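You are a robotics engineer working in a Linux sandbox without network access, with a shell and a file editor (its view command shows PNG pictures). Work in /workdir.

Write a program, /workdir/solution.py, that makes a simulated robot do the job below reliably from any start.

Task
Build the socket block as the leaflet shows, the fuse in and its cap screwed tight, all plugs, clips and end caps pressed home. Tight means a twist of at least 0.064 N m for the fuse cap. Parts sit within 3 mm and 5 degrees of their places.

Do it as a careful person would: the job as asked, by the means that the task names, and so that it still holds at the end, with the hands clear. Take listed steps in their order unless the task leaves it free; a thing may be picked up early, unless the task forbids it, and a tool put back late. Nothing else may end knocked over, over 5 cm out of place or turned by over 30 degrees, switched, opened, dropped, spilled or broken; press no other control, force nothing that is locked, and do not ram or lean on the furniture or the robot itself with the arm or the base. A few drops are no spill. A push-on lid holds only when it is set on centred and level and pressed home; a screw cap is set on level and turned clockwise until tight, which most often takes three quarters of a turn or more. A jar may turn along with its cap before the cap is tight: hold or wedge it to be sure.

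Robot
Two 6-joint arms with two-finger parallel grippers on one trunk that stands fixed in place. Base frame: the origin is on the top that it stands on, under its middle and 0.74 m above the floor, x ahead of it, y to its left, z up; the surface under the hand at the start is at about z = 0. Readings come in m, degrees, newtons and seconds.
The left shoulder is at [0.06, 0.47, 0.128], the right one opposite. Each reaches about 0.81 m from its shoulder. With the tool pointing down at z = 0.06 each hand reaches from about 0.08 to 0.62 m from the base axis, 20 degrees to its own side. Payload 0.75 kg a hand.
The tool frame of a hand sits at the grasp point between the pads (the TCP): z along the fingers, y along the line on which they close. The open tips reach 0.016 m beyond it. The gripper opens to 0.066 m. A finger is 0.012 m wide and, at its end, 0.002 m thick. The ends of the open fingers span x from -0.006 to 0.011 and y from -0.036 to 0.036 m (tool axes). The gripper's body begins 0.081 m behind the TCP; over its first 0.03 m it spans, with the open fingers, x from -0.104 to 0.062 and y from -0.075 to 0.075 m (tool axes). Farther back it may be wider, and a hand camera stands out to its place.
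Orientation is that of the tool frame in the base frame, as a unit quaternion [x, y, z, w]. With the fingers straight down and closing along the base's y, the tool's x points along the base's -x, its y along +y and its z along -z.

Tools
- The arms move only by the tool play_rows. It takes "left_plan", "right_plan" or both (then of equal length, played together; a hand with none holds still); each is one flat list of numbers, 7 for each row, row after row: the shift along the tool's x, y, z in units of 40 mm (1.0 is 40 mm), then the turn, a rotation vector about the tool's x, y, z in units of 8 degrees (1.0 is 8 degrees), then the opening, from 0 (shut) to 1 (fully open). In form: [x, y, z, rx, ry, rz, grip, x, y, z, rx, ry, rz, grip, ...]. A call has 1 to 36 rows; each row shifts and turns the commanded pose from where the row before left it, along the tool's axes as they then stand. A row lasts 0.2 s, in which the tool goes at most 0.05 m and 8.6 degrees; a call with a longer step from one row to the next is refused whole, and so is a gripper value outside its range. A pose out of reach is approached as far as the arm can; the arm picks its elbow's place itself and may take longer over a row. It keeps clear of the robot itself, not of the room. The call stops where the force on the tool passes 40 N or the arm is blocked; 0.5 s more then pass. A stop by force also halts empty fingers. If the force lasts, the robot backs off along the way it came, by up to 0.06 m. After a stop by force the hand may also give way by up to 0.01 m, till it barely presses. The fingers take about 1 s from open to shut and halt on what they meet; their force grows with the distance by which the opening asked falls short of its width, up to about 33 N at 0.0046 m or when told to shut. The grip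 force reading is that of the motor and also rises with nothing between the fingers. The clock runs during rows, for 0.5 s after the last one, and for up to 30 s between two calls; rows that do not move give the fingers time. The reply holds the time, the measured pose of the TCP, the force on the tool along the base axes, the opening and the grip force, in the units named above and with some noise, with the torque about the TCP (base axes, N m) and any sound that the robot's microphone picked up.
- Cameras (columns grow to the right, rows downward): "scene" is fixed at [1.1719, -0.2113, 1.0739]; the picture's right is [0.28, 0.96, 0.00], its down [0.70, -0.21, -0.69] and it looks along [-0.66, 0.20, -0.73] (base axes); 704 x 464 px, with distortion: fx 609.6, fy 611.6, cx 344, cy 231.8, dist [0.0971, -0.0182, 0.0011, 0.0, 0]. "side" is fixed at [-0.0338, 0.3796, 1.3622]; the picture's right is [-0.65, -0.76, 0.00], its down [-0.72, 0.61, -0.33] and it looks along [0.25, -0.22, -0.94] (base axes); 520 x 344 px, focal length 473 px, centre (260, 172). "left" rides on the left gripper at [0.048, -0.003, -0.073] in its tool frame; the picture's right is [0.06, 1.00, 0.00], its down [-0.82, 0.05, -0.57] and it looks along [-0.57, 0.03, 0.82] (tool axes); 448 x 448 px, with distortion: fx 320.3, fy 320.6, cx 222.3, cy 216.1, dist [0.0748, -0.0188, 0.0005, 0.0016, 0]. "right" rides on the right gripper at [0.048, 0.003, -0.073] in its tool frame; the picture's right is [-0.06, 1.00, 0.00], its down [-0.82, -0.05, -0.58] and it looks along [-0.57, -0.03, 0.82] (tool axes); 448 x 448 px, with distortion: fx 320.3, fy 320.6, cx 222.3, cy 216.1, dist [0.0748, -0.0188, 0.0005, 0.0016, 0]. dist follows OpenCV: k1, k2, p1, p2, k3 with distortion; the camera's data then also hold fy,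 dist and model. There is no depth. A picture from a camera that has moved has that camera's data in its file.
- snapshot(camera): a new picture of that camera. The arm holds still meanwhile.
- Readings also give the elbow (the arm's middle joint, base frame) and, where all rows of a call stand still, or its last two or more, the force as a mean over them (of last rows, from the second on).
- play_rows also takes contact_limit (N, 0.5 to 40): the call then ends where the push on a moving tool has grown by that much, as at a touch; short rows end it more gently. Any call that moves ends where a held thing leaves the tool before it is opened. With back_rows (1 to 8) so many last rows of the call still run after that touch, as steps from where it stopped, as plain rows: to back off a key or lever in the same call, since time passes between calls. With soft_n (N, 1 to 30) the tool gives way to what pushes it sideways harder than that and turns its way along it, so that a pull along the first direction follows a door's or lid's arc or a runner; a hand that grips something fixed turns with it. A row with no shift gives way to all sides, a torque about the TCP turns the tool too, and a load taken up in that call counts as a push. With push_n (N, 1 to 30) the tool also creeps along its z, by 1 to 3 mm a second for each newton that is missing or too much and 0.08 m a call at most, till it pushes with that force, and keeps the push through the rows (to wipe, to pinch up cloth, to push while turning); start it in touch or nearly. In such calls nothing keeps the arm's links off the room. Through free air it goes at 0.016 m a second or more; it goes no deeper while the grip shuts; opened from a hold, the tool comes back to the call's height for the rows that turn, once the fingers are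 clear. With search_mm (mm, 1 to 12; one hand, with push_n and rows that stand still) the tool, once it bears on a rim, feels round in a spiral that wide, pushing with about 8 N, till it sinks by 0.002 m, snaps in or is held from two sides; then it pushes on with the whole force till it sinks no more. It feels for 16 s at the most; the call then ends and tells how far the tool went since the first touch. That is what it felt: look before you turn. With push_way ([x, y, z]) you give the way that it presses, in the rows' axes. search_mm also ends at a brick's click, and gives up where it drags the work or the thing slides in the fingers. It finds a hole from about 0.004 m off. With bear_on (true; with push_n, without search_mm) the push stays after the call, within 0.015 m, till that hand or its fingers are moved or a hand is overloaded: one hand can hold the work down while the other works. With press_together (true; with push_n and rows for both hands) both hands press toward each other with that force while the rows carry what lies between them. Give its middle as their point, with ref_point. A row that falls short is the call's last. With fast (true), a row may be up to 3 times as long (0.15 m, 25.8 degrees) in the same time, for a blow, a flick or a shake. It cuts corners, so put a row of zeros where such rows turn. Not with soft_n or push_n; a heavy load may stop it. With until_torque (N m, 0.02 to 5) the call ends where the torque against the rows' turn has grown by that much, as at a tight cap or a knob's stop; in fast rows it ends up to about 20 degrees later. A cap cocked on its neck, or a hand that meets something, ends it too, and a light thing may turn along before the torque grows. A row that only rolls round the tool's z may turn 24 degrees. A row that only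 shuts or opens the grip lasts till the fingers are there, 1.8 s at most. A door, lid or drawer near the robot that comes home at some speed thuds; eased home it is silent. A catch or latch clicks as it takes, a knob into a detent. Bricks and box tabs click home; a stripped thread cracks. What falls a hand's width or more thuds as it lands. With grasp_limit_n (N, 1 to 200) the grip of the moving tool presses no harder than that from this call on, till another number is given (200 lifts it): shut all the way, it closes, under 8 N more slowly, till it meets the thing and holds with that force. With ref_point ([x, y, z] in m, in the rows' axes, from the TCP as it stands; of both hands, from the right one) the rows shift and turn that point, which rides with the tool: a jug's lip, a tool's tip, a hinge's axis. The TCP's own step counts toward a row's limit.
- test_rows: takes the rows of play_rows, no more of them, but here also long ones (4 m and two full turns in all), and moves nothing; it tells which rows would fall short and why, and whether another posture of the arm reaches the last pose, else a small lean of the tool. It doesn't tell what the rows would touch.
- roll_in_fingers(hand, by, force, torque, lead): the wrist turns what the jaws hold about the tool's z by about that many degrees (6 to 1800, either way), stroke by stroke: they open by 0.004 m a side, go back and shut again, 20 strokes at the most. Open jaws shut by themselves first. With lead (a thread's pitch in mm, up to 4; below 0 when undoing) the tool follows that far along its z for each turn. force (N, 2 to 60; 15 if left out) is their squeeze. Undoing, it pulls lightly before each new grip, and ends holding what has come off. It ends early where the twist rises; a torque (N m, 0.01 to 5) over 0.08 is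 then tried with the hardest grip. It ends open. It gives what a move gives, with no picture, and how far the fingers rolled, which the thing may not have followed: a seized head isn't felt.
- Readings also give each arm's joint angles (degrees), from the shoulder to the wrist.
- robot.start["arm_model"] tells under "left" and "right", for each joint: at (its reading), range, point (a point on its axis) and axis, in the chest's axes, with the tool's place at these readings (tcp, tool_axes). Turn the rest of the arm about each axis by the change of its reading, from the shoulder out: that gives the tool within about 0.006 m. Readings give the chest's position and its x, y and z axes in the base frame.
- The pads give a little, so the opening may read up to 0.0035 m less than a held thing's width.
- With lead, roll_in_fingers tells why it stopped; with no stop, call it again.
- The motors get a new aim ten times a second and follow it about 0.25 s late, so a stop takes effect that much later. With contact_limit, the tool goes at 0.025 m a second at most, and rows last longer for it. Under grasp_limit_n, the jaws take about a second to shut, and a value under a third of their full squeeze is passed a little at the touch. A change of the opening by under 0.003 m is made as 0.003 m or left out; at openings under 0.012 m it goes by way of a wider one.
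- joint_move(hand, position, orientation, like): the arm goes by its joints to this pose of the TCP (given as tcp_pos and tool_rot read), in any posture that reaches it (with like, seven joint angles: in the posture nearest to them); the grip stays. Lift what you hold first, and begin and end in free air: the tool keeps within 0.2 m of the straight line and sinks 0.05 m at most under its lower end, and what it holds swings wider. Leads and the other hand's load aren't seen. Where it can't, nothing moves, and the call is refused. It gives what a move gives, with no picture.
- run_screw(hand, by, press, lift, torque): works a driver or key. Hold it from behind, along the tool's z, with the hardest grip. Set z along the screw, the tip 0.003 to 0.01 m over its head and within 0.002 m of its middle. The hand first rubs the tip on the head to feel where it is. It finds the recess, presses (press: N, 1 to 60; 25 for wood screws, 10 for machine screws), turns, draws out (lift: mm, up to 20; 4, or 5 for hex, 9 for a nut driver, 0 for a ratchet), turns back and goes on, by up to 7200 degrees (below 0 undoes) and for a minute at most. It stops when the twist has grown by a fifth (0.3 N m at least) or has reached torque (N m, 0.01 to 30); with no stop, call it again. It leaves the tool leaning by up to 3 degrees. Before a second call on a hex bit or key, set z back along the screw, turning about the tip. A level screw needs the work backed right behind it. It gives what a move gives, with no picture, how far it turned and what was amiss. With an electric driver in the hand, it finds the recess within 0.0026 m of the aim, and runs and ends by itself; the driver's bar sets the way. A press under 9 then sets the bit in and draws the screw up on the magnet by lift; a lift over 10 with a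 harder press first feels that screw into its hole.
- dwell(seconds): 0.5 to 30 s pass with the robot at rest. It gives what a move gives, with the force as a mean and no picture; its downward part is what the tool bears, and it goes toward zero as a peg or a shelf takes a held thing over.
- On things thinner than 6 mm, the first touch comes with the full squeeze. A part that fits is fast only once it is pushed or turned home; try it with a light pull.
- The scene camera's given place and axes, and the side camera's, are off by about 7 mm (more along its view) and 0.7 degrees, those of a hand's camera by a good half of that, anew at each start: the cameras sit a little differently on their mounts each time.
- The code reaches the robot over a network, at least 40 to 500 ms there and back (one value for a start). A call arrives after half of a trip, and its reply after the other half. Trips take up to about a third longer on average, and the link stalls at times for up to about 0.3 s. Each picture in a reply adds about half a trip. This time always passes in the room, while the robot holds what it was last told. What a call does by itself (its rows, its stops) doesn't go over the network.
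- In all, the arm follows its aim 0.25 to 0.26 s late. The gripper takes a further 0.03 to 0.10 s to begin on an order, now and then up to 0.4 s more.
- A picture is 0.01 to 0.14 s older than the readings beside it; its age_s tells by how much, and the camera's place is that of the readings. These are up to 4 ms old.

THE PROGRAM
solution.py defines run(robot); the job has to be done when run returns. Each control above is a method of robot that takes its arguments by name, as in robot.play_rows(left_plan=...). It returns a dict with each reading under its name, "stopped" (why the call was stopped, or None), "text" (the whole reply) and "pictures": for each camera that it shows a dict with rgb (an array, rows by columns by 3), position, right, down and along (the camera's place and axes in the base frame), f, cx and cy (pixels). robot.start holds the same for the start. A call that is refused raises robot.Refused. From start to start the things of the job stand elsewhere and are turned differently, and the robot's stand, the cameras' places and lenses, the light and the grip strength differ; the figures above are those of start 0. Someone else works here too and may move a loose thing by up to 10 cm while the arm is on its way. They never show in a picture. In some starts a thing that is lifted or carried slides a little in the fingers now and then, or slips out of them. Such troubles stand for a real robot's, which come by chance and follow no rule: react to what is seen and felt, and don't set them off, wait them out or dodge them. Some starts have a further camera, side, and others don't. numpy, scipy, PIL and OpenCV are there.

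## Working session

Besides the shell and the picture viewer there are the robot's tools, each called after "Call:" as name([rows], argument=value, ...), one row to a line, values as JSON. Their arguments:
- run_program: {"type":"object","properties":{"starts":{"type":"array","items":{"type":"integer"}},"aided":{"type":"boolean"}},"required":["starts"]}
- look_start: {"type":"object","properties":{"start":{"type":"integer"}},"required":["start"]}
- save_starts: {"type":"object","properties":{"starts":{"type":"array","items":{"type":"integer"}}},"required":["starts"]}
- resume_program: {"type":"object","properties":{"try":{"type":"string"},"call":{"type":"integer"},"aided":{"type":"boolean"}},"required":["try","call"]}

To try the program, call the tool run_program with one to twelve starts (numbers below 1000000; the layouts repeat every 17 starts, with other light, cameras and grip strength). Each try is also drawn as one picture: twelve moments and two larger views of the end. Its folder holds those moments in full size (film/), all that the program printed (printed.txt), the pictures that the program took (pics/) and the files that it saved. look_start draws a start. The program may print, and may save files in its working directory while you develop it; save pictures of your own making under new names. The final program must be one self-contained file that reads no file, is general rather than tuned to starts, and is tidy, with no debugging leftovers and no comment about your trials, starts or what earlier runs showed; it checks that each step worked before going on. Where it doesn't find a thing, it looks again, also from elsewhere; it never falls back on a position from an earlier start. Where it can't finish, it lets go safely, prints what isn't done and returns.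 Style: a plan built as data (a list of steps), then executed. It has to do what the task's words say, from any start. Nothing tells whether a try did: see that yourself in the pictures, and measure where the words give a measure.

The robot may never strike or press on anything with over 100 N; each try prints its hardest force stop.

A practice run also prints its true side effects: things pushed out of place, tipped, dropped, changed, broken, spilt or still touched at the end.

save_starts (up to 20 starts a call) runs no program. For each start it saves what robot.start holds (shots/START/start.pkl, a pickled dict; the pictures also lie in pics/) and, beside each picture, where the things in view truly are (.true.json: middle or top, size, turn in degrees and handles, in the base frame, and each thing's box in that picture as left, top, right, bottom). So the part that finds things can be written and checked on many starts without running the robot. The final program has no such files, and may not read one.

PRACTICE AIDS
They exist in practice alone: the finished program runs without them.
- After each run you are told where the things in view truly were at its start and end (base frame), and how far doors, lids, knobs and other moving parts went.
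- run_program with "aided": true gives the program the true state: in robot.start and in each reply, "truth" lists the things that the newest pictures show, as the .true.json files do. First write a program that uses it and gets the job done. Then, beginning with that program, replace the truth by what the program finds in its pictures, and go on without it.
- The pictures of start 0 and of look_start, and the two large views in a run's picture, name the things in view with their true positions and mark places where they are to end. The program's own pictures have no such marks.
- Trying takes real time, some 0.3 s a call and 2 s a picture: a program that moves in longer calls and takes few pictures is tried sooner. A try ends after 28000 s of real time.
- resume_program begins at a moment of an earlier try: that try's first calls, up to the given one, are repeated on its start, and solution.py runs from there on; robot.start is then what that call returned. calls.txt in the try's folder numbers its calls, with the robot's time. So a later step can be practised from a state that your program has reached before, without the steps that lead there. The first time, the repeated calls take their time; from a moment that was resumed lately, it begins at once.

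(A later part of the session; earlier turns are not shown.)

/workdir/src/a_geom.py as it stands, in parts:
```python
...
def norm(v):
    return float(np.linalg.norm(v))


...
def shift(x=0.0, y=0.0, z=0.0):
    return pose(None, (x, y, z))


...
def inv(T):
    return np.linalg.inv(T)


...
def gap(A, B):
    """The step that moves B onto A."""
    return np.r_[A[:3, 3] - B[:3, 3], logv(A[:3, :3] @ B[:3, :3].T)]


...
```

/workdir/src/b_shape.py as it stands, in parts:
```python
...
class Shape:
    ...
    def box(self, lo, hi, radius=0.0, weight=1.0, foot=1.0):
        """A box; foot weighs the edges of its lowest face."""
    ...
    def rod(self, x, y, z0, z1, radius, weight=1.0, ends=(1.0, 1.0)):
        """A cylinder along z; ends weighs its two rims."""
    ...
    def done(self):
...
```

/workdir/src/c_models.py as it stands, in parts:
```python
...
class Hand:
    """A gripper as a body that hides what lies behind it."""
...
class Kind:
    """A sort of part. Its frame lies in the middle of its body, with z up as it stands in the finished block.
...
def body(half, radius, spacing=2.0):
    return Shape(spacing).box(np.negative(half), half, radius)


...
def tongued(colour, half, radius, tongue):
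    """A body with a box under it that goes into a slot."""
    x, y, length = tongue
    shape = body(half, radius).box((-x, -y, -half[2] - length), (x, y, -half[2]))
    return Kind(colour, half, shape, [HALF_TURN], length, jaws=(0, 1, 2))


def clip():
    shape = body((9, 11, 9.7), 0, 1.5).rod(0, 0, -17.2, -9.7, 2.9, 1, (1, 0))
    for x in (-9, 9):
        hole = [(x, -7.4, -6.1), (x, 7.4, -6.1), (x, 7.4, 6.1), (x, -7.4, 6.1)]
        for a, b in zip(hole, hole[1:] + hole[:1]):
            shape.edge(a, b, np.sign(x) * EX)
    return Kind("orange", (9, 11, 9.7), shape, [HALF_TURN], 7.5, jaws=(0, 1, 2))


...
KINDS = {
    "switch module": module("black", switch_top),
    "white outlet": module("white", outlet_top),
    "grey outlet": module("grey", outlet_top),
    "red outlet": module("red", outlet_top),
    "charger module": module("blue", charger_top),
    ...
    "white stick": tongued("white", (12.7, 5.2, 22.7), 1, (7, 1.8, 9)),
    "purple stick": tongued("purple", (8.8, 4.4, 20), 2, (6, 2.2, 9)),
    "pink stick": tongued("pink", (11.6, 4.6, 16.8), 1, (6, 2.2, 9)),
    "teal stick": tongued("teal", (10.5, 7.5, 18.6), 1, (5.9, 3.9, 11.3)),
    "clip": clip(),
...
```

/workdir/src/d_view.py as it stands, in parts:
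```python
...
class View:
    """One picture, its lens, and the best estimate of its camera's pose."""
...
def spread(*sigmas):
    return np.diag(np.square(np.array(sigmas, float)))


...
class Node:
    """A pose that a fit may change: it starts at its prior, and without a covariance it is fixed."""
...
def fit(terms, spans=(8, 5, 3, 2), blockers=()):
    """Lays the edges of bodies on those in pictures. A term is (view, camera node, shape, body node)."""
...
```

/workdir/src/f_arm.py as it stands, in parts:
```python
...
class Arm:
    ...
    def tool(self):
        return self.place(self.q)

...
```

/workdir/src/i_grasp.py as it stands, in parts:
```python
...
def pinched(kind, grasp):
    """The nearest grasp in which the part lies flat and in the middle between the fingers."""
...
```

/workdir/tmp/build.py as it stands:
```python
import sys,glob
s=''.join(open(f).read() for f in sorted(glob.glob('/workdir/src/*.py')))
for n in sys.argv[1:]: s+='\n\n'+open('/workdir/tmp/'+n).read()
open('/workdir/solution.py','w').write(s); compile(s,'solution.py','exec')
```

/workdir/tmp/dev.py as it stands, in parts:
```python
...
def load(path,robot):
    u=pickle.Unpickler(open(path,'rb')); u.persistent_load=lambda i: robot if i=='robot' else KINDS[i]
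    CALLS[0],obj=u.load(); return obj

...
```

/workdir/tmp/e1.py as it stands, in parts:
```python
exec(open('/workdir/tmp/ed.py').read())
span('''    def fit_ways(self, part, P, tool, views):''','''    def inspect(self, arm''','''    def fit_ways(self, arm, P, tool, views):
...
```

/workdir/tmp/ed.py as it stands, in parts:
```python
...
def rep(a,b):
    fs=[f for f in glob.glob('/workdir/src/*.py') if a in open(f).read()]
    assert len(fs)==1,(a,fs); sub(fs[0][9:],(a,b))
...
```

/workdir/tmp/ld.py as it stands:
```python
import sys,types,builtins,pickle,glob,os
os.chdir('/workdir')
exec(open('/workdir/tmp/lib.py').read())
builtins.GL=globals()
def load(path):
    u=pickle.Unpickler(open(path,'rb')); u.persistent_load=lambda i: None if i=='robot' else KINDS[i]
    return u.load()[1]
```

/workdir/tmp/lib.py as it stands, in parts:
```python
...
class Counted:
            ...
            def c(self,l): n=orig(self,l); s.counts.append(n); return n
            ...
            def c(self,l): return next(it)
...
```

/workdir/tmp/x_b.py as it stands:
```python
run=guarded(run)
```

```bash
cd /workdir; cat src/f_arm.py src/j_hands.py
```

```text
# ---------------------------------------------------------------- one arm

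OPEN = 66.0


def read_pose(reply, hand):
    return pose(Rotation.from_quat(reply[hand + "_tool_rot"]).as_matrix(), 1000 * np.array(reply[hand + "_tcp_pos"], float))


class Arm:
    """Drives one arm in joint space, against the play that friction gives each joint."""
    PLAY = np.array([0.14, 0.52, 0.44, 0.13, 0.21, 0.19])
    PLAY_PER_LOAD = np.array([0, 0.08, 0, 0, 0, 0])
    SAG_PER_LOAD = np.array([0, -0.19, -0.1, -0.6, -0.5, 0])
    STIFFNESS = np.array([0.75, 4.6, 3.96, 0.175, 0.65, 0.18])
    WAIST = 76.2

    def __init__(self, robot, hand, calibration):
        start = robot.start
        self.robot, self.hand, self.calibration = robot, hand, calibration
        self.index, self.side = HANDS.index(hand), 1 if hand == "left" else -1
        self.chain = Chain(start["arm_model"][hand], pose(np.array(start["chest axes"], float).T,
                                                          1000 * np.array(start["chest position"], float)))
        self.limits = self.chain.limits + (6, -6)
        self.limits[0], self.limits[2, 0], self.limits[4, 0] = (2 - self.WAIST, self.WAIST - 2), 14, 14
        self.sounds, self.partner = collections.Counter(), None
        self.note(start)
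        self.command, self.opening = self.reading, OPEN
        self.centre, self.slack = np.zeros(6), self.PLAY
        view = View(start["pictures"][hand])
        self.given_mount = inv(self.reading) @ view.read
        self.mount = find_mount(view, self.given_mount, self.width).T
        self.held, self.parked = None, False
        self.calls = np.inf

    def take(self, reply):
        """Takes in the reply to a move; returns why the robot stopped, or None."""
        for arm in (self, self.partner):
            arm.hear(reply)
            arm.note(reply)
        stopped = reply["stopped"] or next((key for key in reply if "out of reach" in key), None)
        if stopped:
            log("STOPPED", self.hand, stopped)
            self.lose_aim()
        self.check_hold("left the tool" in str(stopped))
        self.partner.check_hold()
        return stopped

    def hear(self, reply):
        self.sounds.update(re.findall("snap|pop", str(reply.get("heard"))))

    @property
    def snaps(self):
        """How many more parts have been heard to snap in than to pop out."""
        return self.sounds["snap"] - self.sounds["pop"]

    def note(self, reply):
        self.reply = reply
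        self.reading = read_pose(reply, self.hand)
        self.q = self.chain.inverse(self.reading)
        self.width = 1000 * reply[self.hand + "_width"]

    @property
    def tool(self):
        return self.place(self.q)

    @property
    def load(self):
        """The pose of the part in the hand."""
        return self.tool @ inv(self.held.grasp)

    def place(self, q):
        return self.calibration.place(self, q)

    def solve(self, T):
        """The joint readings for a true pose of the tool; NaN where the arm cannot take it."""
        q = self.calibration.solve(self, T)
        inside = ((q > self.limits[:, 0]) & (q < self.limits[:, 1])).all(-1) & self.chain.allows(q)
        return np.where(inside[..., None], q, np.nan)

    def offset(self, q, way):
        """How far the joints' aim must lie from q for them to get there going this way."""
        loads = self.chain.loads(q)
        return self.centre + self.SAG_PER_LOAD * loads + way * (self.slack + self.PLAY_PER_LOAD * np.abs(loads))

    def send(self, commands):
        """Plays commanded poses, one row each; returns why the robot stopped, or None."""
        rows, poses, last = [], [], self.command
        for T in commands:
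            step = gap(T, last)
            count = max(1, int(np.ceil(max(norm(step[:3]) / 48, norm(step[3:]) / 8.3))))
            for goal in [moved(last, step * (k + 1) / count) for k in range(count)]:
                local = inv(last) @ goal
                rows.append([*local[:3, 3] / 40, *logv(local) / 8, self.opening / OPEN])
                poses.append(goal)
                last = goal
        for k in range(0, len(rows), 36):
            plan = [float(v) for row in rows[k:k + 36] for v in row]
            reply = self.robot.play_rows(**{self.hand + "_plan": plan})
            self.command, self.calls = poses[k:k + 36][-1], self.calls + 1
            stopped = self.take(reply)
            if stopped:
                return stopped
        return None

    def check_hold(self, gone=False):
        """Raises if a part has left the shut fingers."""
        part = self.held
        if part is not None and self.opening == 0 and (gone or self.width < 0.55 * 2 * part.kind.half.min()):
            part.lose(self.load)
            self.held = None
            raise Slip(f"the {part.name} slipped out of the {self.hand} hand")

    def lose_aim(self):
        """Notes that the robot may have changed the aims of both arms by itself."""
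        for arm in (self, self.partner):
            arm.command, arm.calls, arm.centre = arm.reading, np.inf, np.zeros(6)

    def regain_aim(self):
        """Tells the robot its aim outright, as the errors of relative rows add up over the calls; for free air only."""
        T = self.chain.forward(self.q + self.offset(self.q, 0) - self.centre)[0]
        with contextlib.suppress(self.robot.Refused):
            reply = self.robot.joint_move(hand=self.hand, position=(T[:3, 3] / 1000).tolist(), like=self.reply[self.hand + "_joint angles"],
                                          orientation=Rotation.from_matrix(T[:3, :3]).as_quat().tolist())
            self.command, self.calls, self.centre = T, 0, np.zeros(6)
            self.take(reply)

    def follow(self, path, still=0, force=None, against_play=1):
        """Takes the joints along a path, pressing with a force in newtons if one is given.

        against_play tells which joints are helped over their friction. After a move through free air the
        joints' offsets are measured anew.
        """
        commands, anchor = [], self.q
        for q in path:
            anchor = np.clip(anchor, q - 0.12, q + 0.12)
            way = against_play * (q - anchor) / 0.12
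            aim = q + self.offset(q, way) + (0 if force is None else self.lead(q, force))
            aim[0] = np.clip(aim[0], -self.WAIST, self.WAIST)
            commands.append(self.chain.forward(aim)[0])
        self.parked = False
        stopped = self.send(commands + commands[-1:] * still)
        note(way=way, force=force, goal=path[-1])
        if force is None and not stopped:
            error = np.clip(path[-1] - self.q, -1, 1)
            self.centre = np.clip(0.95 * self.centre + 0.6 * error, -1.3, 1.3)
            self.slack = np.clip(self.slack + 0.06 * way * error, 0.5 * self.PLAY, 2 * self.PLAY)
        return stopped

    def lead(self, q, force):
        """How far the joints' aim must lie ahead of them for the tool to press with this force."""
        local = self.calibration.base[:3, :3].T @ force
        return np.degrees(self.chain.jacobian(q)[:3].T @ local) / 1000 / self.STIFFNESS

    def bear_down(self, path, force):
        """Presses hard; the shoulder, which has the most friction, is led ahead so that it gives way together with the elbow."""
        return self.follow(np.add(path, (0, 0.45, 0, 0, 0, 0)), 1, force, np.array([1, 0, 0, 1, 1, 1]))

    def grip(self, opening):
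        self.opening = float(np.clip(opening, 12.5, OPEN)) if opening else 0.0
        self.send([self.command])

    def spaced(self, stops, pace=40.0, twist=8.0):
        """Joint angles along straight joint moves through the stops, at most pace apart."""
        path = []
        for a, b in zip(stops, stops[1:]):
            T = self.chain.forward(np.linspace(a, b, 7))[0]
            steps = np.array([gap(B, A) for A, B in zip(T, T[1:])])
            count = 6 * max(np.linalg.norm(steps[:, :3], axis=1).max() / pace, np.linalg.norm(steps[:, 3:], axis=1).max() / twist)
            path += list(np.linspace(a, b, int(count) + 2)[1:])

    def line(self, T, pace=10.0):
        """Joint angles along a straight move of the tool, as far as the arm reaches."""
        start = self.tool
        step = gap(T, start)
        if norm(step[3:]) > 30:
            raise Trouble(f"the {self.hand} hand is not turned as it should be")
        count = int(max(norm(step[:3]) / pace, norm(step[3:]) / 5)) + 1
        path = self.calibration.solve(self, np.array([moved(start, step * (k + 1) / count) for k in range(count)]))
        path = path[np.cumsum(~(path[:, 2] > 8)) == 0]
        return path if len(path) else np.array([self.q])

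    def settle(self, T, tolerance=0.6, tries=5, slack=(1, 1, 1)):
        """Brings the tool onto T by small corrections, unless something holds it back; slack widens the tolerance by axis."""
        before, last, centre = np.inf, None, self.centre
        for k in range(tries):
            error = gap(T, self.tool)
            if max(norm(error[:3] / slack), 0.5 * norm(error[3:])) < tolerance * (1 + 0.15 * k):
                break
            if k > 1 and norm(error[:3]) > max(2.5, 0.8 * before) and error[:3] @ last[:3] > 0.8 * before ** 2:
                log("  BLOCKED", self.hand, error, self.reply[self.hand + "_ft_force"])
                self.centre = centre
                self.relax()
                return False
            before, last = norm(error[:3]), error
            if self.follow(self.line(T, 40)):
                return False
        return True

    def ease(self, T, tolerance):
        """Takes the tool straight to T where it may meet something; returns whether the way was free."""
        return not self.follow(self.line(T, 8)) and self.settle(T, tolerance, 3)

    def relax(self):
        self.follow([self.q], force=np.zeros(3))

    def solids(self, q=None):
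        """The gripper and the forearm as obstacles."""
        q = self.q if q is None else q
        T = self.place(q)
        base = self.calibration.frames(self.calibration.state[self.index])[0]
        points = apply(base, self.chain.forward(q)[1])
        out = [solid.at(T) for solid in make_gripper(round(self.width))]
        for a, b in ((points[1], points[2]), (points[2], points[4])):
            out.append(Solid(corners((-45, -45, -40), (45, 45, norm(b - a) + 30))).at(pose(axes(b - a, np.cross(EZ, b - a)), a)))
        return out

    def snap(self):
        """A picture from the hand camera, with the fingers masked, and the joint readings that go with it."""
        reply = self.robot.snapshot(camera=self.hand)
        self.hear(reply)
        self.partner.hear(reply)
        view = View(reply["pictures"][self.hand])
        view.blockers = [] if self.partner.parked else [(Hand(self.partner.width), self.partner.tool)]
        view.arm, view.q, view.opening = self, self.chain.inverse(view.read @ inv(self.given_mount)), self.width
        view.mask_fingers(self.mount, self.width)
        self.q = view.q
        return view


# ---------------------------------------------------------------- handling parts

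SNUG = spread(0.8, 0.8, 0.5, 0.7, 0.7, 1.2)
PAD_GIVE = 0.7
HELD, SLID = spread(1.2, 0.6, 1.0, 0.4, 1.2, 0.4), spread(4, 0.6, 4, 0.5, 8, 0.5)
# Where a fit of a grasp starts: its spread, its penalty, and its shifts and its pitch in the tool's frame.
GRIP_GUESSES = [(HELD, 0, x, 0, 0) for x in (0, 2, -2)] + [(SLID, 4, *start) for start in (
    (0, 0, 0), (4, 0, 0), (-4, 0, 0), (0, 5, 0), (0, -4, 0), (0, 0, 12), (0, 0, -12))]
# The ways in which a part may have slid or swivelled farther than that.
ASKEW = [shift(x, 0, z) for x, z in ((0, 10), (0, 17), (9, 0), (-9, 0), (8, 9), (-8, 9))] + [
    shift(PAD_MIDDLE, 0, 10) @ turn(EY, pitch) @ shift(-PAD_MIDDLE, 0, -10) for pitch in (-80, -60, -40, -25, 25, 40, 60, 80)]


class Hands(Cell):
    """Finds, takes, passes and leaves parts."""

    def watcher(self, point):
        return self.arms[int(point[1] < self.calibration.base[1, 3])]

    def circle(self, point, distance, asides):
        """Yields a growing list of pictures of a place, taken from these sides."""
        arm = self.watcher(point)
        self.park(arm.partner)
        bearing = heading(apply(self.calibration.base, arm.chain.shoulder) - point)
        views = []
        for aside in asides:
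            view = self.look(arm, point, distance, bearing + aside)
            if view is not None:
                views.append(self.develop(self.locate(view)))
                yield views

    def look_round(self, point, distance, asides):
        views = list(self.circle(point, distance, asides))
        return views[-1] if views else []

    def evidence(self, part, views):
        """What the pictures say of a part, and what may hide it."""
        known = self.bodies([part])
        return [Evidence(view, part.kind.colour, known) for view in views], [*known, (BOARD, np.eye(4)), (RAIL, self.rail)]

    def confirm(self, part):
        """Looks closely at where a loose part should be; returns whether it is there."""
        found = None
        for views in self.circle(part.T[:3, 3], 190, (-50, 50, 150, -130)):
            if len(views) > 1:
                evidences, blockers = self.evidence(part, views)
                T = nearby(part.kind, part.T, evidences, blockers)
                found = identify(part.kind, T, evidences, blockers, np.minimum(part.leads, 1.3 * SURE))
                if found.quality < 1.9:
                    other = search(part.kind, views, self.bodies([part]))
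                    found = other if other and other.quality > found.quality + 0.1 else found
                log("confirm", part.name, gap(found.T, part.T), found)
                if found.quality < 1.2 or found.quality > 1.9 and is_sure(found.leads):
                    break
        shots("confirm", views, [(part.kind.shape, found.T)])
        if found is None or found.quality < 1.45:
            return False
        part.T, part.leads = found.T, found.leads
        return True

    def observe(self, part):
        """Brings the pose of a loose part up to date, and searches for it if it is gone."""
        if part.T is not None:
            if self.confirm(part):
                return
            part.lose(part.T)
        if part.last is not None:
            views = self.look_round(part.last * (1, 1, 0), 330, (-70, 70, 180))
            found = search(part.kind, views, self.bodies())
            log("wide look", part.name, found)
            part.T = found.T if found and found.quality > 1.3 else None
            if part.T is not None and self.confirm(part):
                return
        self.find_loose()
        if part.T is None or not self.confirm(part):
            raise Trouble(f"the {part.name} is nowhere to be seen")

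    def find_loose(self):
        """Surveys the table for all that is not in its place yet; a fuse that nobody has touched is left in its holder."""
        loose = [part for part in self.parts if not part.placed and part.T is not FUSE_STORED]
        for part in loose:
            part.T, part.leads = None, 0 * part.leads
        self.find_all(loose, self.survey())

    def carry(self, arm, T):
        """Takes the part in the hand to a pose through free air."""
        self.travel(arm, arm.solve(T @ arm.held.grasp))

    def fit_in_hand(self, part, P, tool, views, guesses=GRIP_GUESSES):
        """The merit and the node of the best pose near P for a part between the fingers of the tool."""
        pad, into_world = (tool @ PAD)[:3, 3], np.kron(np.eye(2), tool[:3, :3])
        blockers, rated = self.bodies([part]), []
        for cov, penalty, x, z, pitch in guesses:
            start = tool @ moved(inv(tool) @ P, np.array([x, 0, z, 0, pitch, 0]))
            node = Node(start, carried(into_world @ cov @ into_world.T, pad, P[:3, 3]), P)
            fit([(view, Node(view.pose), part.kind.shape, node) for view in views], (10, 7, 4, 2) if penalty else (6, 4, 3, 2), blockers)
            error = gap(node.T, P)
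            merit = node.support - 0.4 * node.expected - 0.5 * error @ node.info @ error - penalty
            if part.kind.mark is not None:
                merit += 60 * sum(mark_contrast(part.kind, node.T, view, blockers) for view in views)
            rated.append((merit, node))
        return max(rated, key=lambda pair: pair[0])

    def fit_ways(self, arm, P, tool, views):
        """Fits near P each way round that the jaws' width and earlier pictures leave in doubt; returns the best fit and its leads."""
        part, kind = arm.held, arm.held.kind
        misfit = np.abs([width_of(kind, R.T @ part.grasp[:3, :3]) - PAD_GIVE - arm.width for R in kind.lookalikes])
        leads = part.leads + 7 * np.maximum(misfit - misfit.min() - 0.3, 0)
        fits = [self.fit_in_hand(part, P @ pose(R), tool, views) if lead < leads.min() + SURE else None for R, lead in zip(kind.lookalikes, leads)]
        best, leads = weigh(kind, np.array([(pair or fits[leads.argmin()])[0] for pair in fits]) - leads)
        return fits[best], leads

    def inspect(self, arm, views, exact=False):
        """Fits the grasp to pictures, the first from the hand's own camera.

        Unless it is to be exact, a grasp is only changed where the part has clearly slid.
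        """
        part, kind = arm.held, arm.held.kind
        tool = views[0].pose @ inv(arm.mount)
        P = tool @ inv(part.grasp)
        (merit, node), leads = self.fit_ways(arm, P, tool, views)
        if node.share < 0.62:
            evidences = self.evidence(part, views)[0]
            fits = [(merit + 4, node), *(self.fit_in_hand(part, tool @ S @ inv(tool) @ P, tool, views, GRIP_GUESSES[3:8]) for S in ASKEW)]
            likeliest = max(fits, key=lambda pair: pair[0] + 0.04 * sum(e.cover(kind.shape, pair[1].T)[0] for e in evidences))[1]
            if likeliest is not node:
                (_, node), leads = self.fit_ways(arm, likeliest.T, tool, views)
        part.leads = leads
        change = gap(node.T, P)
        if exact or max(norm(change[:3]), norm(change[3:])) > 3:
            part.grasp = inv(node.T) @ (arm.tool if exact else tool)
        log("inspect", len(views), part.name, gap(inv(tool) @ node.T, inv(tool) @ P), f"share {node.share:.2f} of {node.expected:.0f}", f"lead {np.min(part.leads[1:], initial=99):.0f}", f"width {arm.width:.1f}", *[getattr(v, "node", "") for v in views])
        shots("inspect", views, [(kind.shape, node.T)])

    def check_grasp(self, arm):
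        """Raises if the hand's camera shows that the part has slid in the fingers."""
        part, grasp, view = arm.held, arm.held.grasp, arm.snap()
        view.pose = arm.tool @ arm.mount
        self.inspect(arm, [self.develop(view)])
        if part.grasp is not grasp:
            raise Slip(f"the {part.name} has slid in the {arm.hand} hand")

    def watch(self, arm):
        """Pictures of the part in this hand from its own camera and, where it finds a place, from the other."""
        other, shape, P = arm.partner, arm.held.kind.shape, arm.load
        own = unit(P[:3, 3] - (arm.tool @ arm.mount)[:3, 3])
        blockers, rated = [(shape, P), (Hand(arm.width), arm.tool), *self.bodies([arm.held])], []
        for distance in (190, 260, 330):
            for q in self.sights(other, P[:3, 3] - 10 * EZ, distance, (10, 22, 34, 46, 58))[0]:
                eye = (other.place(q) @ other.mount)[:3, 3]
                points, weight, _ = shape.facing(apply(inv(P), eye))
                shown = weight @ ~hidden(apply(P, points), eye, blockers) / weight.sum()
                rated.append((0.5 * posture_cost(q) + 3 * (own @ unit(P[:3, 3] - eye)) ** 2 - 4 * shown + distance / 100, q))
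        side = self.look_from(other, [q for _, q in sorted(rated, key=lambda pair: pair[0])])
        sides = [] if side is None else [self.develop(self.locate(side))]
        return [self.glance(arm), *sides]

    def glance(self, arm):
        return self.develop(self.locate(arm.snap()))

    def sweep_for(self, arm, part, T, width):
        """How far beyond the part's sides the fingers had best open at this pose of the tool."""
        solids = self.obstacles(arm, [part])
        for sweep in (7.0, 5.5, 4.0, 3.2):
            if room_of(T[None], np.array([width]), sweep, solids, False)[0] > 0.45 * sweep:
                return min(sweep, (OPEN - width) / 2)
        return NARROW

    def close_on(self, arm, part, P, grasp, sweep):
        """Slips the open fingers over a part at pose P and shuts them; returns the grasp."""
        T, width = P @ grasp, width_of(part.kind, grasp)
        body = apply(inv(grasp), part.kind.skin)
        reach = max(TIP + 3 - body[np.abs(body[:, 0] - PAD_MIDDLE) < 12, 2].min(), 6)
        mouth, past = T @ shift(z=-reach), T @ shift(z=min(8 - reach, 0))
        arm.follow(arm.line(mouth, 20))
        if arm.settle(mouth, min(0.3 * sweep, 1.0), slack=1 + 2 * np.abs(T[:3, 2])) and arm.ease(past, 2.2) and arm.ease(T, 1.0):
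            arm.settle(T, 2.5, 3)
        error = gap(T, arm.tool)
        log("at grasp", part.name, error, "sweep", sweep, f"width {arm.width:.1f}")
        if norm(error[:3]) < 3.5:
            arm.grip(0)
            log("closed", f"{arm.width:.1f} of {width:.1f}", gap(T, arm.tool))
            if -3.5 < arm.width - width < min(0.1 * width, 2.5):
                return pinched(part.kind, inv(P) @ arm.tool)
            if part.T is not None and arm.width < 0.75 * width:
                part.lose(P)
            arm.grip(width + 2 * sweep)
        part.failures.append(grasp)
        self.withdraw(arm)
        raise Trouble(f"the {arm.hand} hand did not get the {part.name}")

    def withdraw(self, arm, distance=45):
        arm.follow(arm.line(arm.tool @ shift(z=-distance), 12))

    def take(self, arm, part, grasp):
        """Shuts the fingers on a resting part."""
        self.park(arm.partner)
        T, width = part.T @ grasp, gape(part.kind, grasp)
        sweep = self.sweep_for(arm, part, T, width)
        arm.opening = max(width + 2 * sweep, 12.5)
        self.travel(arm, next(q for q in (arm.solve(T @ shift(z=-back)) for back in (55, 45, 35, 0)) if not np.isnan(q).any()), 2)
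        view = self.glance(arm)
        found = Sighting(part.kind, part.T, *self.evidence(part, [view]), cov=SNUG)
        log("before grasp", part.name, gap(found.T, part.T), found, view.node)
        shots("before", [view], [(part.kind.shape, found.T)])
        if found.quality < 1.0 and found.edges < 0.68 and found.node.expected > 12:
            raise Trouble(f"the {part.name} is no longer where it was")
        part.grasp = self.close_on(arm, part, found.T, grasp, sweep)
        part.last, part.T, arm.held = part.T[:3, 3], None, part

    def pick(self, arm, part, grasp):
        self.take(arm, part, grasp)
        for rise in (max(25, 75 - apply(arm.load, part.kind.skin)[:, 2].min()), part.kind.tip + 22):
            if not np.isnan(arm.solve(shift(z=rise) @ arm.tool)).any():
                break
        arm.follow(arm.line(shift(z=rise) @ arm.tool, 10), 1)
        self.inspect(arm, [self.glance(arm)])

    def release(self, arm):
        """Opens the fingers and draws them off the part."""
        part = arm.held
        part.T = arm.load
        arm.grip(arm.width + 1 + 2 * self.sweep_for(arm, part, arm.tool, width_of(part.kind, part.grasp)))
        arm.held = None
        self.withdraw(arm)

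    def lower(self, arm, T, height=12):
        """Sets the part in the hand down at a pose."""
        self.carry(arm, shift(z=height + 18) @ T)
        self.inspect(arm, [self.glance(arm)])
        T = T @ arm.held.grasp
        arm.follow(arm.line(shift(z=2.5) @ T, 12))
        arm.settle(shift(z=2.5) @ T, 0.6, slack=(1, 1, 2.5))
        for force in (0, 2, 4):
            if force == 0 or gap(arm.tool, T)[2] > 0.5:
                arm.follow(arm.line(shift(z=-0.5) @ T), force=-force * EZ)
        log("lowered", arm.held.name, gap(arm.tool, T))

    def put(self, arm, T):
        part = arm.held
        self.park(arm.partner)
        self.lower(arm, T)
        self.release(arm)
        flat = resting(part.kind, part.T)
        part.T = part.T if flat is None else flat

    def meet(self, holder, place, T):
        """Brings the held part to a place in the air, and the other tool to the pose T in the part's frame."""
        other = holder.partner
        self.park(other)
        self.carry(holder, place)
        self.inspect(holder, [self.glance(holder)])
        self.travel(other, other.solve(holder.load @ T), 2)
        return self.glance(other)

    def hand_over(self, giver, grasp, place):
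        taker, part = giver.partner, giver.held
        width = width_of(part.kind, grasp)
        taker.opening = min(width + 2 * (NARROW + 2), OPEN)
        view = self.meet(giver, place, grasp @ shift(z=-60))
        expected = giver.load
        tries = [Node(shift(*offset) @ expected, spread(2, 2, 2, 1.2, 1.2, 1.2), expected) for offset in (np.zeros(3), *3 * view.pose[:3, :2].T, *-3 * view.pose[:3, :2].T)]
        for node in tries:
            fit([(view, Node(view.pose), part.kind.shape, node)], (6, 4, 3, 2))
        seen = max(tries, key=lambda n: n.support - 0.4 * n.expected - norm(gap(n.T, expected)[:3]))
        log("hand over", part.name, gap(seen.T, expected), f"share {seen.share:.2f} of {seen.expected:.0f}", view.node, [round(float(n.share), 2) for n in tries])
        shots("pass", [view], [(part.kind.shape, seen.T)])
        correction = inv(expected) @ seen.T if seen.share > 0.45 else np.eye(4)
        self.close_on(taker, part, expected @ correction, grasp, NARROW + 2)
        grasp = pinched(part.kind, inv(giver.load @ correction) @ taker.tool)
        giver.grip(giver.width + 1 + 2 * (NARROW + 1))
        part.grasp, giver.held, taker.held = grasp, None, part
        self.withdraw(giver, 55)
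        self.park(giver)
        self.inspect(taker, [self.glance(taker)])

    def holder(self, part):
        return next((arm for arm in self.arms if arm.held is part), None)

    def set_aside(self, arm):
        """Puts the part in the hand down as it hangs, on a free place of the table."""
        part, solids = arm.held, self.obstacles()
        self.park(arm.partner)
        height = arm.load[2, 3] - apply(arm.load, part.kind.skin)[:, 2].min()
        places = np.array([pose(rot(EZ, yaw) @ arm.load[:3, :3], (x, y, height + level + 1)) for x, level in ((-160, 0), (-78, BOARD_TOP))
                           for y in range(-300, 301, 50) for yaw in range(0, 360, 30)])
        q = arm.solve(places @ part.grasp)
        cost = posture_cost(q) + posture_cost(arm.solve(shift(z=30) @ places @ part.grasp)) + np.abs(places[:, 1, 3]) / 150
        cost += 0.2 * np.maximum(40 - clearance(places[:, :3, 3] + 30 * EZ, solids, 40), 0)
        for k in np.argsort(cost)[:60]:
            if np.isfinite(cost[k]) and self.room(arm, q[k], solids) > 0.5:
                self.lower(arm, places[k])
                self.release(arm)
                part.lose(part.T)
                return
        raise Trouble(f"no place to put the {part.name} down")

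    def dislodge(self, part):
        """Gets a part out of a spot in which no hand can take it squarely."""
        cost, arm, grasp = Holds(self, part, slanting_grasps_of(part.kind), [part.T], CASUAL).direct()
        log("dislodge", part.name, cost, arm.hand)
        if not np.isfinite(cost):
            raise Trouble(f"no hand can take hold of the {part.name}")
        self.pick(arm, part, grasp)

    def fetch(self, part, goals, needs, later=None):
        """Gets the part into a hand in which it can go to one of the goals; returns that arm and that goal."""
        for _ in range(9):
            if self.holder(part) is None:
                self.observe(part)
            cost, moves = Planner(self, part, goals, needs, later).plan()
            log("plan", part.name, f"{cost:.1f}", [(what, arm.hand, round(angle_between((T @ G)[:3, 2], -EZ))) for what, arm, G, T in moves])
            if not moves and self.holder(part):
                self.set_aside(self.holder(part))
                continue
            if not moves:
                self.dislodge(part)
                continue
            what, arm, grasp, T = moves[0]
            if what == "fit":
                self.park(arm.partner)
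                return arm, T
            if what == "pick":
                self.pick(arm, part, grasp)
            elif what == "put":
                self.put(arm, T)
            else:
                self.hand_over(arm, grasp, T)
        raise Trouble(f"the {part.name} does not come to lie right in a hand")
```

```bash
cd /workdir; export OMP_NUM_THREADS=1; cat > tmp/e.py <<'EOF'
exec(open('/workdir/tmp/ed.py').read())
rep('''    shape = body((9, 11, 9.7), 0, 1.5).rod(0, 0, -17.2, -9.7, 2.9, 1, (1, 0))
    for x in (-9, 9):''','''    shape = body((8.7, 10.8, 9.7), 0.6, 1.5).rod(0, 0, -17.2, -9.7, 2.9, 1, (1, 0))
    for x in (-8.7, 8.7):''')
rep('''Kind("orange", (9, 11, 9.7), shape''','''Kind("orange", (8.8, 10.85, 9.7), shape''')
EOF
python3 tmp/e.py; cat tmp/ed.py; cat tmp/pv.py; cat tmp/wd.py | head -30; python3 tmp/wd.py 029 2>&1 | tail -30
```

```text
def sub(p,*pairs):
    p='/workdir/'+p; s=open(p).read()
    for a,b in pairs:
        assert s.count(a)==1,(p,a,s.count(a)); s=s.replace(a,b)
    open(p,'w').write(s)
def between(p,a,b,new):
    p='/workdir/'+p; s=open(p).read(); assert s.count(a)==1,(p,a,s.count(a)); i=s.index(a); j=s.index(b,i+1) if b else len(s)
    open(p,'w').write(s[:i]+new+s[j:])
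import glob
def rep(a,b):
    fs=[f for f in glob.glob('/workdir/src/*.py') if a in open(f).read()]
    assert len(fs)==1,(a,fs); sub(fs[0][9:],(a,b))
def span(a,b,new):
    fs=[f for f in glob.glob('/workdir/src/*.py') if a in open(f).read()]
    assert len(fs)==1,(a,fs); between(fs[0][9:],a,b,new)
exec(open('/workdir/tmp/ld.py').read())
import re
LOGS=[]
def log(*a): LOGS.append(' '.join(map(str,a)))
shots=note=lambda *a,**k:None
Sighting.__repr__=lambda s:f'<fill {s.fill:.2f} edges {s.edges:.2f}/{s.node.expected:.0f} q {s.quality:.2f} lead {np.min(getattr(s,"leads",[0,0])[1:],initial=99):.0f}>'
Node.__repr__=lambda s:f'<cam {s.share:.2f}/{s.expected:.0f} {"ok" if getattr(s,"trusted",0) else "UNTRUSTED"}>'
class Run:
    def __init__(s,name):
        s.d='/workdir/runs/'+name+'/'
        calls=[int(l.split()[0]) for l in open(s.d+'calls.txt') if 'snapshot' in l]
        files=sorted((f for f in glob.glob(s.d+'pics/*.png') if not os.path.basename(f).startswith('000')),key=lambda f:int(os.path.basename(f).split('_')[0]))
        assert len(calls)==len(files),(len(calls),len(files))
        s.pics=dict(zip(calls,files)); s.trace=pickle.load(open(s.d+'trace.pkl','rb')); s.log=open(s.d+'log.txt',errors='ignore').read().split('\n')
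    def job(s,k): return load(s.d+f's{k}.pkl')
    def calls(s,pat): return [int(l[1:l.index(']')]) for l in s.log if re.search(pat,l) and l.startswith('[')]
    def view(s,job,call,locate=True,blocker=False):
        f=s.pics[call]; hand=f.split('_')[-1][:-4]; arm=job.arms[HANDS.index(hand)]
        p=json.load(open(f[:-4]+'.json')); p['rgb']=cv2.imread(f)[:,:,::-1]
        v=View(p); v.arm=arm; v.q=arm.chain.inverse(v.read@inv(arm.given_mount))
        for a in job.arms:
            ts=[t for t in s.trace if t['call']<call and t['hand']==a.hand]
            if ts: a.width=ts[-1]['w']; a.q=ts[-1]['q']
        arm.q=v.q; v.opening=arm.width; v.mask_fingers(arm.mount,arm.width)
        if blocker: v.blockers=[(Hand(arm.partner.width),arm.partner.tool)]
        return job.develop(job.locate(v)) if locate else v
import glob,re,collections,numpy as np
D=collections.defaultdict(list)
for f in sorted(glob.glob('/workdir/runs/02[5-8]_*/log.txt')):
    name=None
    for l in open(f,errors='ignore'):
        m=re.search(r'at grasp (.*?) \[',l)
        if m: name=m.group(1)
        m=re.search(r'closed ([\d.]+) of ([\d.]+)',l)
        if m: D[name,float(m.group(2))].append(float(m.group(1))-float(m.group(2)))
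for k in sorted(D):
    v=np.array(D[k]); print(k,len(v),np.round(np.percentile(v,[0,10,50,90,100]),1))
('clip', 18.0) 25 [-2.2 -1.7 -1.  -0.7  2.9]
('clip', 22.0) 30 [-1.  -1.  -0.8 -0.7 -0.6]
('clip', 26.9) 3 [-1.1 -1.1 -1.1 -0.8 -0.7]
('data module', 41.6) 21 [-0.6 -0.6 -0.6 -0.3 -0.3]
('data module', 49.4) 11 [-0.6 -0.6 -0.4 -0.4 -0.4]
('end cap', 18.0) 17 [-1.3 -1.2 -1.1 -0.9 -0.7]
('end cap', 38.7) 12 [-1.  -0.9 -0.9 -0.5 -0.5]
('end cap', 57.6) 35 [-0.8 -0.8 -0.7 -0.6 -0.4]
('fuse', 6.0) 36 [-6.  -1.7 -1.  -0.8  8.8]
('fuse cap', 20.9) 22 [-1.5 -1.5 -1.2 -1.1 -1. ]
('grey outlet', 41.6) 28 [-0.6 -0.6 -0.6 -0.3 -0.3]
('outlet tester', 32.2) 10 [-1.4 -1.2 -1.2 -1.2 -1.1]
('outlet tester', 35.8) 17 [-0.9 -0.9 -0.9 -0.8 -0.8]
('phone charger', 29.6) 11 [-0.8 -0.7 -0.6  1.4  4.6]
('phone charger', 31.8) 19 [-2.6 -0.8 -0.8 -0.7 -0.7]
('pink stick', 23.2) 9 [-0.4 -0.4 -0.2 -0.1  0. ]
('plug timer', 39.6) 6 [-0.5 -0.5 -0.4 -0.4 -0.4]
('plug timer', 42.2) 22 [-1.2 -1.2 -1.2 -1.  -0.9]
('purple stick', 8.8) 4 [-1.  -1.  -0.9 -0.8 -0.8]
('purple stick', 17.6) 5 [-0.8 -0.8 -0.7 -0.7 -0.7]
('red outlet', 41.6) 24 [-0.6 -0.6 -0.6 -0.3 -0.3]
('red outlet', 49.4) 5 [-0.6 -0.6 -0.4 -0.3 -0.3]
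('switch module', 41.6) 31 [-0.6 -0.4 -0.2  0.   0. ]
('switch module', 49.4) 2 [-0.2 -0.2 -0.1 -0.   0. ]
('teal stick', 15.0) 10 [-0.2 -0.2 -0.1  0.   0.1]
('teal stick', 21.0) 10 [-0.3 -0.2  0.   0.   0. ]
('teal stick', 48.5) 8 [1.2 1.3 1.5 1.5 1.5]
('white outlet', 41.6) 39 [-0.6 -0.6 -0.6 -0.3 -0.3]
('white outlet', 49.4) 6 [-0.6 -0.6 -0.5 -0.4 -0.4]
('white stick', 25.4) 9 [-0.7 -0.6 -0.6 -0.4 -0.4]
```

```bash
cd /workdir; export OMP_NUM_THREADS=1; cat tmp/ld.py; python3 tmp/build.py dev.py x_b.py; cat > tmp/c3.py <<'EOF'
exec(open('/workdir/tmp/pv.py').read())
name=sys.argv[1]
data=pickle.load(open('/workdir/tmp/pairs.pkl','rb'))
for x in data:
    for k in ('own','side'):
        v=View.__new__(View); v.__dict__.update(x[k]); x[k]=v
    x['side'].blockers=[(Hand(x['width']),x['tool'])]
def make(hx,hy,hz,rad,tx,ty,tl):
    return body((hx,hy,hz), rad).box((-tx, -ty, -hz - tl), (tx, ty, -hz)).done()
def best(shape,x,views,starts,cov):
    out=[]
    for S in starts:
        n=Node(S,cov); fit([(v,Node(v.pose),shape,n) for v in views],(6,4,3,2)); out.append(n)
    return max(out,key=lambda n:n.support-0.4*n.expected)
shape=KINDS[name].shape
for x in data:
    P=x['P']; tool=x['tool']
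    R=np.kron(np.eye(2),tool[:3,:3]); x['cov']=R@spread(3,1,3,0.5,4,0.5)@R.T
    P=tool@inv(pinched(KINDS[name],inv(P)@tool))
    n=best(shape,x,[x['own'],x['side']],[shift(a,b,z)@P for z in (-4,-2,0,2,4) for a,b in ((0,0),(2,0),(-2,0),(0,2),(0,-2))],x['cov'])
    x['T']=tool@inv(pinched(KINDS[name],inv(n.T)@tool))
def test(*p):
    shape=make(*p); rows=[]
    for x in data:
        st=[shift(z=z)@x['T'] for z in (-2,0,2)]
        a=best(shape,x,[x['own']],st,x['cov']); b=best(shape,x,[x['side']],st,x['cov']); c=best(shape,x,[x['own'],x['side']],st,x['cov'])
        rows.append((x['width'],a.share,b.share,c.share,a.T[2,3]-b.T[2,3],c.T[2,3]-b.T[2,3],norm(gap(a.T,b.T)[:2]),c.support))
    rows=np.array(rows)
    for sel in (rows[:,0]<99,): print(p,sel.sum(),'shares',rows[sel,1:4].mean(0).round(3),'own-side z',np.round(np.percentile(rows[sel,4],[10,50,90]),1),'joint-side',np.round(np.percentile(rows[sel,5],[10,50,90]),1),'xy',np.round(np.percentile(rows[sel,6],[50,90]),1),'support',rows[:,7].mean().round(1),flush=True)
    return rows[:,3].mean()
if len(sys.argv)>2:
    for p in eval(sys.argv[2]): test(*p)
EOF
python3 tmp/c1.py "teal stick" 027 029; time python3 tmp/c3.py "teal stick" "[(10.5,7.5,18.6,1,5.9,3.9,11.3),(10.85,7.8,18.6,1,5.9,3.9,11.3),(10.85,7.8,18.6,2,5.9,3.9,11.3),(10.85,7.8,19.6,2,5.9,3.9,11.3),(10.85,7.8,18.6,3,5.9,3.9,11.3)]"
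```

```text
import sys,types,builtins,pickle,glob,os
os.chdir('/workdir')
exec(open('/workdir/tmp/lib.py').read())
builtins.GL=globals()
def load(path):
    u=pickle.Unpickler(open(path,'rb')); u.persistent_load=lambda i: None if i=='robot' else KINDS[i]
    return u.load()[1]
20
(10.5, 7.5, 18.6, 1, 5.9, 3.9, 11.3) 20 shares [0.9  0.76 0.78] own-side z [-1.2  1.5  3. ] joint-side [-0.6 -0.1  0.2] xy [1.  2.3] support 60.1
(10.85, 7.8, 18.6, 1, 5.9, 3.9, 11.3) 20 shares [0.9  0.76 0.81] own-side z [-3.6 -0.8  0.6] joint-side [-1.1 -0.1  0.3] xy [0.7 1.9] support 62.2
(10.85, 7.8, 18.6, 2, 5.9, 3.9, 11.3) 20 shares [0.88 0.76 0.76] own-side z [-1.6  1.   2.3] joint-side [-0.4 -0.2  0.5] xy [1.  1.8] support 56.0
(10.85, 7.8, 19.6, 2, 5.9, 3.9, 11.3) 20 shares [0.89 0.75 0.79] own-side z [-3.1  0.2  1.6] joint-side [-1.1 -0.   0.3] xy [0.8 1.9] support 58.1
(10.85, 7.8, 18.6, 3, 5.9, 3.9, 11.3) 20 shares [0.85 0.72 0.72] own-side z [0.  2.8 4.6] joint-side [-0.4  0.1  1.1] xy [1.  2.9] support 50.5
real	0m12.819s
user	0m12.757s
sys	0m0.060s
```

```bash
cd /workdir; export OMP_NUM_THREADS=1; cat > tmp/c4.py <<'EOF'
import sys
start=eval(sys.argv.pop(2))
exec(open('/workdir/tmp/c3.py').read())
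import io,contextlib
def quiet(p):
    shape=make(*p); rows=[]
    for x in data:
        c=best(shape,x,[x['own'],x['side']],[shift(z=z)@x['T'] for z in (-1,1)],x['cov']); rows.append(c.share)
    return np.mean(rows)
p=list(start); cur=quiet(p); test(*p)
steps=[0.2,0.2,0.4,0.5,0.3,0.3,0.6]
for rnd in range(3):
    for k,s in enumerate(steps):
        for sg in (1,-1):
            while True:
                q=list(p); q[k]=round(q[k]+sg*s,2)
                if q[k]<0: break
                v=quiet(q)
                if v>cur+0.002: p,cur=q,v
                else: break
    print(p,round(cur,3),flush=True)
test(*p)
EOF
time python3 tmp/c4.py "teal stick" "(10.85,7.8,18.6,1,5.9,3.9,11.3)"; for a in "pink stick|(11.8,4.6,16.8,1,6,2.2,9)" "white stick|(12.7,5.2,22.7,1,7,1.8,9)" "purple stick|(8.8,4.4,20,2,6,2.2,9)"; do n=${a%|*}; echo $n; python3 tmp/c1.py "$n" 027 029; python3 tmp/c4.py "$n" "${a#*|}"; done
```

```text
(10.85, 7.8, 18.6, 1, 5.9, 3.9, 11.3) 20 shares [0.9  0.76 0.81] own-side z [-3.6 -0.8  0.6] joint-side [-1.1 -0.1  0.3] xy [0.7 1.9] support 62.2
[10.85, 7.8, 18.6, 1, 5.9, 3.9, 11.3] 0.808
[10.85, 7.8, 18.6, 1, 5.9, 3.9, 11.3] 0.808
[10.85, 7.8, 18.6, 1, 5.9, 3.9, 11.3] 0.808
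(10.85, 7.8, 18.6, 1, 5.9, 3.9, 11.3) 20 shares [0.9  0.76 0.81] own-side z [-3.6 -0.8  0.6] joint-side [-1.1 -0.1  0.3] xy [0.7 1.9] support 62.2
pink stick
16
(11.8, 4.6, 16.8, 1, 6, 2.2, 9) 16 shares [0.88 0.84 0.84] own-side z [-1.6  0.5  2.5] joint-side [-0.2 -0.   0.4] xy [0.9 1.6] support 65.3
[11.8, 4.8, 16.8, 1, 6, 2.2, 8.4] 0.86
[11.8, 4.8, 16.8, 1, 6, 2.2, 8.4] 0.86
[11.8, 4.8, 16.8, 1, 6, 2.2, 8.4] 0.86
(11.8, 4.8, 16.8, 1, 6, 2.2, 8.4) 16 shares [0.89 0.85 0.85] own-side z [-0.8 -0.3  1.1] joint-side [-0.2 -0.1  0.1] xy [0.6 0.8] support 65.9
white stick
17
(12.7, 5.2, 22.7, 1, 7, 1.8, 9) 17 shares [0.89 0.71 0.8 ] own-side z [-1.2  0.2  0.8] joint-side [-0.3 -0.   0.1] xy [0.4 0.9] support 68.1
[12.7, 5.2, 22.7, 1, 7, 1.8, 9] 0.798
[12.7, 5.2, 22.7, 1, 7, 1.8, 9] 0.798
[12.7, 5.2, 22.7, 1, 7, 1.8, 9] 0.798
(12.7, 5.2, 22.7, 1, 7, 1.8, 9) 17 shares [0.89 0.71 0.8 ] own-side z [-1.2  0.2  0.8] joint-side [-0.3 -0.   0.1] xy [0.4 0.9] support 68.1
purple stick
16
(8.8, 4.4, 20, 2, 6, 2.2, 9) 16 shares [0.87 0.8  0.8 ] own-side z [0.  1.4 2.8] joint-side [-0.2  0.1  0.3] xy [0.7 1.9] support 49.2
[9.0, 4.6, 20, 2, 6, 1.9, 8.4] 0.832
[9.0, 4.6, 20, 2, 6, 1.9, 8.4] 0.832
[9.0, 4.6, 20, 2, 6, 1.9, 8.4] 0.832
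(9.0, 4.6, 20, 2, 6, 1.9, 8.4) 16 shares [0.89 0.82 0.83] own-side z [-1.1  0.1  1.4] joint-side [-0.   0.1  0.2] xy [0.6 1.3] support 49.2
real	0m27.770s
user	0m27.701s
sys	0m0.064s
```

```bash
cd /workdir; export OMP_NUM_THREADS=1; cat > tmp/e.py <<'EOF'
exec(open('/workdir/tmp/ed.py').read())
rep('tongued("purple", (8.8, 4.4, 20), 2, (6, 2.2, 9))','tongued("purple", (8.95, 4.55, 20), 2, (6, 2, 8.6))')
rep('tongued("pink", (11.6, 4.6, 16.8), 1, (6, 2.2, 9))','tongued("pink", (11.8, 4.8, 16.8), 1, (6, 2.1, 8.6))')
rep('tongued("teal", (10.5, 7.5, 18.6), 1,','tongued("teal", (10.8, 7.75, 18.6), 1,')
EOF
python3 tmp/e.py; grep -a "teal" runs/029_start40/log.txt | cut -c1-170 | tail -32; ls runs/029_start40 | grep "^v15[4-9]\|^v16[0-3]" | head -30
```

```text
[1475] at grasp teal stick [-0.02 -0.02 -0.42 -0.05 -0.14  0.09] sweep 4.5 width 24.1
[1481] inspect 1 teal stick [ 1.02 -0.27 -0.85  0.03  0.64 -0.06] share 0.90 of 34 lead 20 width 15.0 <cam 0.96/93 ok 0.8>
[1481] plan teal stick 0.4 [('fit', 'right', 0)]
[1486] inspect 2 teal stick [ 1.    0.03 -1.09 -0.01  0.51 -0.05] share 0.85 of 61 lead 20 width 15.0 <cam 0.82/290 ok 0.8> <cam 0.85/225 ok 1.1>
[1495] inspect 1 teal stick [ 0.1   0.13 -0.17  0.02 -0.22 -0.02] share 0.88 of 33 lead 20 width 15.0 
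[1504] inspect 1 teal stick [ 1.19 -0.12 -2.16  0.01 -2.27 -0.05] share 0.99 of 33 lead 20 width 15.0 
[1515] inspect 1 teal stick [-0.08  0.24  0.05 -0.01 -0.05  0.02] share 0.87 of 33 lead 20 width 15.0 
[1522] inspect 1 teal stick [ 1.19 -0.08 -2.23 -0.13 -2.38 -0.04] share 0.98 of 33 lead 20 width 15.0 
[1532] inspect 1 teal stick [ 0.04  0.21 -0.2  -0.   -0.38  0.02] share 0.92 of 33 lead 20 width 15.0 
[1544] inspect 1 teal stick [ 0.99 -0.07 -2.36 -0.12 -3.57  0.  ] share 0.98 of 34 lead 20 width 15.0 
[1544] TROUBLE Slip('the teal stick has slid in the right hand') 
[1546] plan teal stick 2.6 [('fit', 'right', 3)]
[1552] inspect 2 teal stick [-1.41 -0.06  2.58  0.1   2.63 -0.08] share 0.84 of 77 lead 20 width 15.0 <cam 0.94/292 ok 1.0> <cam 0.90/243 ok 1.0>
[1561] inspect 1 teal stick [ 1.47 -0.07 -2.4  -0.06 -2.54 -0.02] share 0.98 of 34 lead 20 width 15.0 
[1571] inspect 1 teal stick [ 1.45 -0.07 -2.38 -0.04 -2.58  0.  ] share 0.98 of 34 lead 20 width 15.0 
[1581] inspect 1 teal stick [ 1.37 -0.04 -2.34 -0.14 -2.74  0.01] share 0.98 of 33 lead 20 width 15.0 
[1590] inspect 1 teal stick [ 0.04  0.27  0.02 -0.01 -0.4   0.03] share 0.86 of 32 lead 20 width 15.0 
[1598] inspect 1 teal stick [ 1.46 -0.06 -2.55 -0.17 -3.04  0.  ] share 0.96 of 33 lead 20 width 15.0 
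[1598] TROUBLE Slip('the teal stick has slid in the right hand') 
[1600] plan teal stick 3.0 [('fit', 'right', 3)]
[1606] inspect 2 teal stick [-1.67 -0.05  3.03  0.18  2.9  -0.04] share 0.84 of 77 lead 20 width 15.0 <cam 0.95/293 ok 0.8> <cam 0.89/233 ok 0.8>
[1618] inspect 1 teal stick [ 1.67 -0.06 -2.78 -0.07 -2.75  0.03] share 0.98 of 33 lead 20 width 15.0 
[1618] TROUBLE Slip('the teal stick has slid in the right hand') 
[1619] plan teal stick 3.1 [('fit', 'right', 3)]
[1625] inspect 2 teal stick [-0.1  -0.1   0.15  0.16  0.09  0.04] share 0.79 of 77 lead 20 width 15.0 <cam 0.95/294 ok 1.0> <cam 0.89/241 ok 1.5>
[1630] TROUBLE Trouble('the teal stick finds no way into its place') 
[1631] plan teal stick 3.2 [('fit', 'right', 3)]
[1637] inspect 2 teal stick [-1.03  0.08  2.1   0.22  1.84  0.06] share 0.84 of 77 lead 20 width 15.0 <cam 0.93/293 ok 1.2> <cam 0.89/240 ok 0.9>
[1648] inspect 1 teal stick [ 1.14 -0.25 -0.91  0.    0.95 -0.02] share 0.92 of 34 lead 20 width 15.0 
[1663] pressed teal stick True [ 0.18 -1.46  0.54  0.19  0.68 -0.39]
[1671] measure teal stick [-0.9   1.35  1.21  0.3  -1.03  0.7 ] edges 0.86/57 at [  -0.4  -113.61   78.43] -179.3 rail [-0.68  0.26 -0.12]
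[1671] RESULT teal stick True [-0.71 -0.11  1.75  0.49 -0.34  0.32]
v1544_2_inspect.jpg
v1552_3_inspect.jpg
v1552_4_inspect.jpg
v1552_5_measure.jpg
v1552_6_measure.jpg
v1561_7_inspect.jpg
v1571_8_inspect.jpg
v1581_9_inspect.jpg
v1590_0_inspect.jpg
v1598_1_inspect.jpg
v1606_2_inspect.jpg
v1606_3_inspect.jpg
v1606_4_measure.jpg
v1606_5_measure.jpg
v1618_6_inspect.jpg
v1625_0_measure.jpg
v1625_7_inspect.jpg
v1625_8_inspect.jpg
v1625_9_measure.jpg
v1637_1_inspect.jpg
v1637_2_inspect.jpg
v1637_3_measure.jpg
v1637_4_measure.jpg
```

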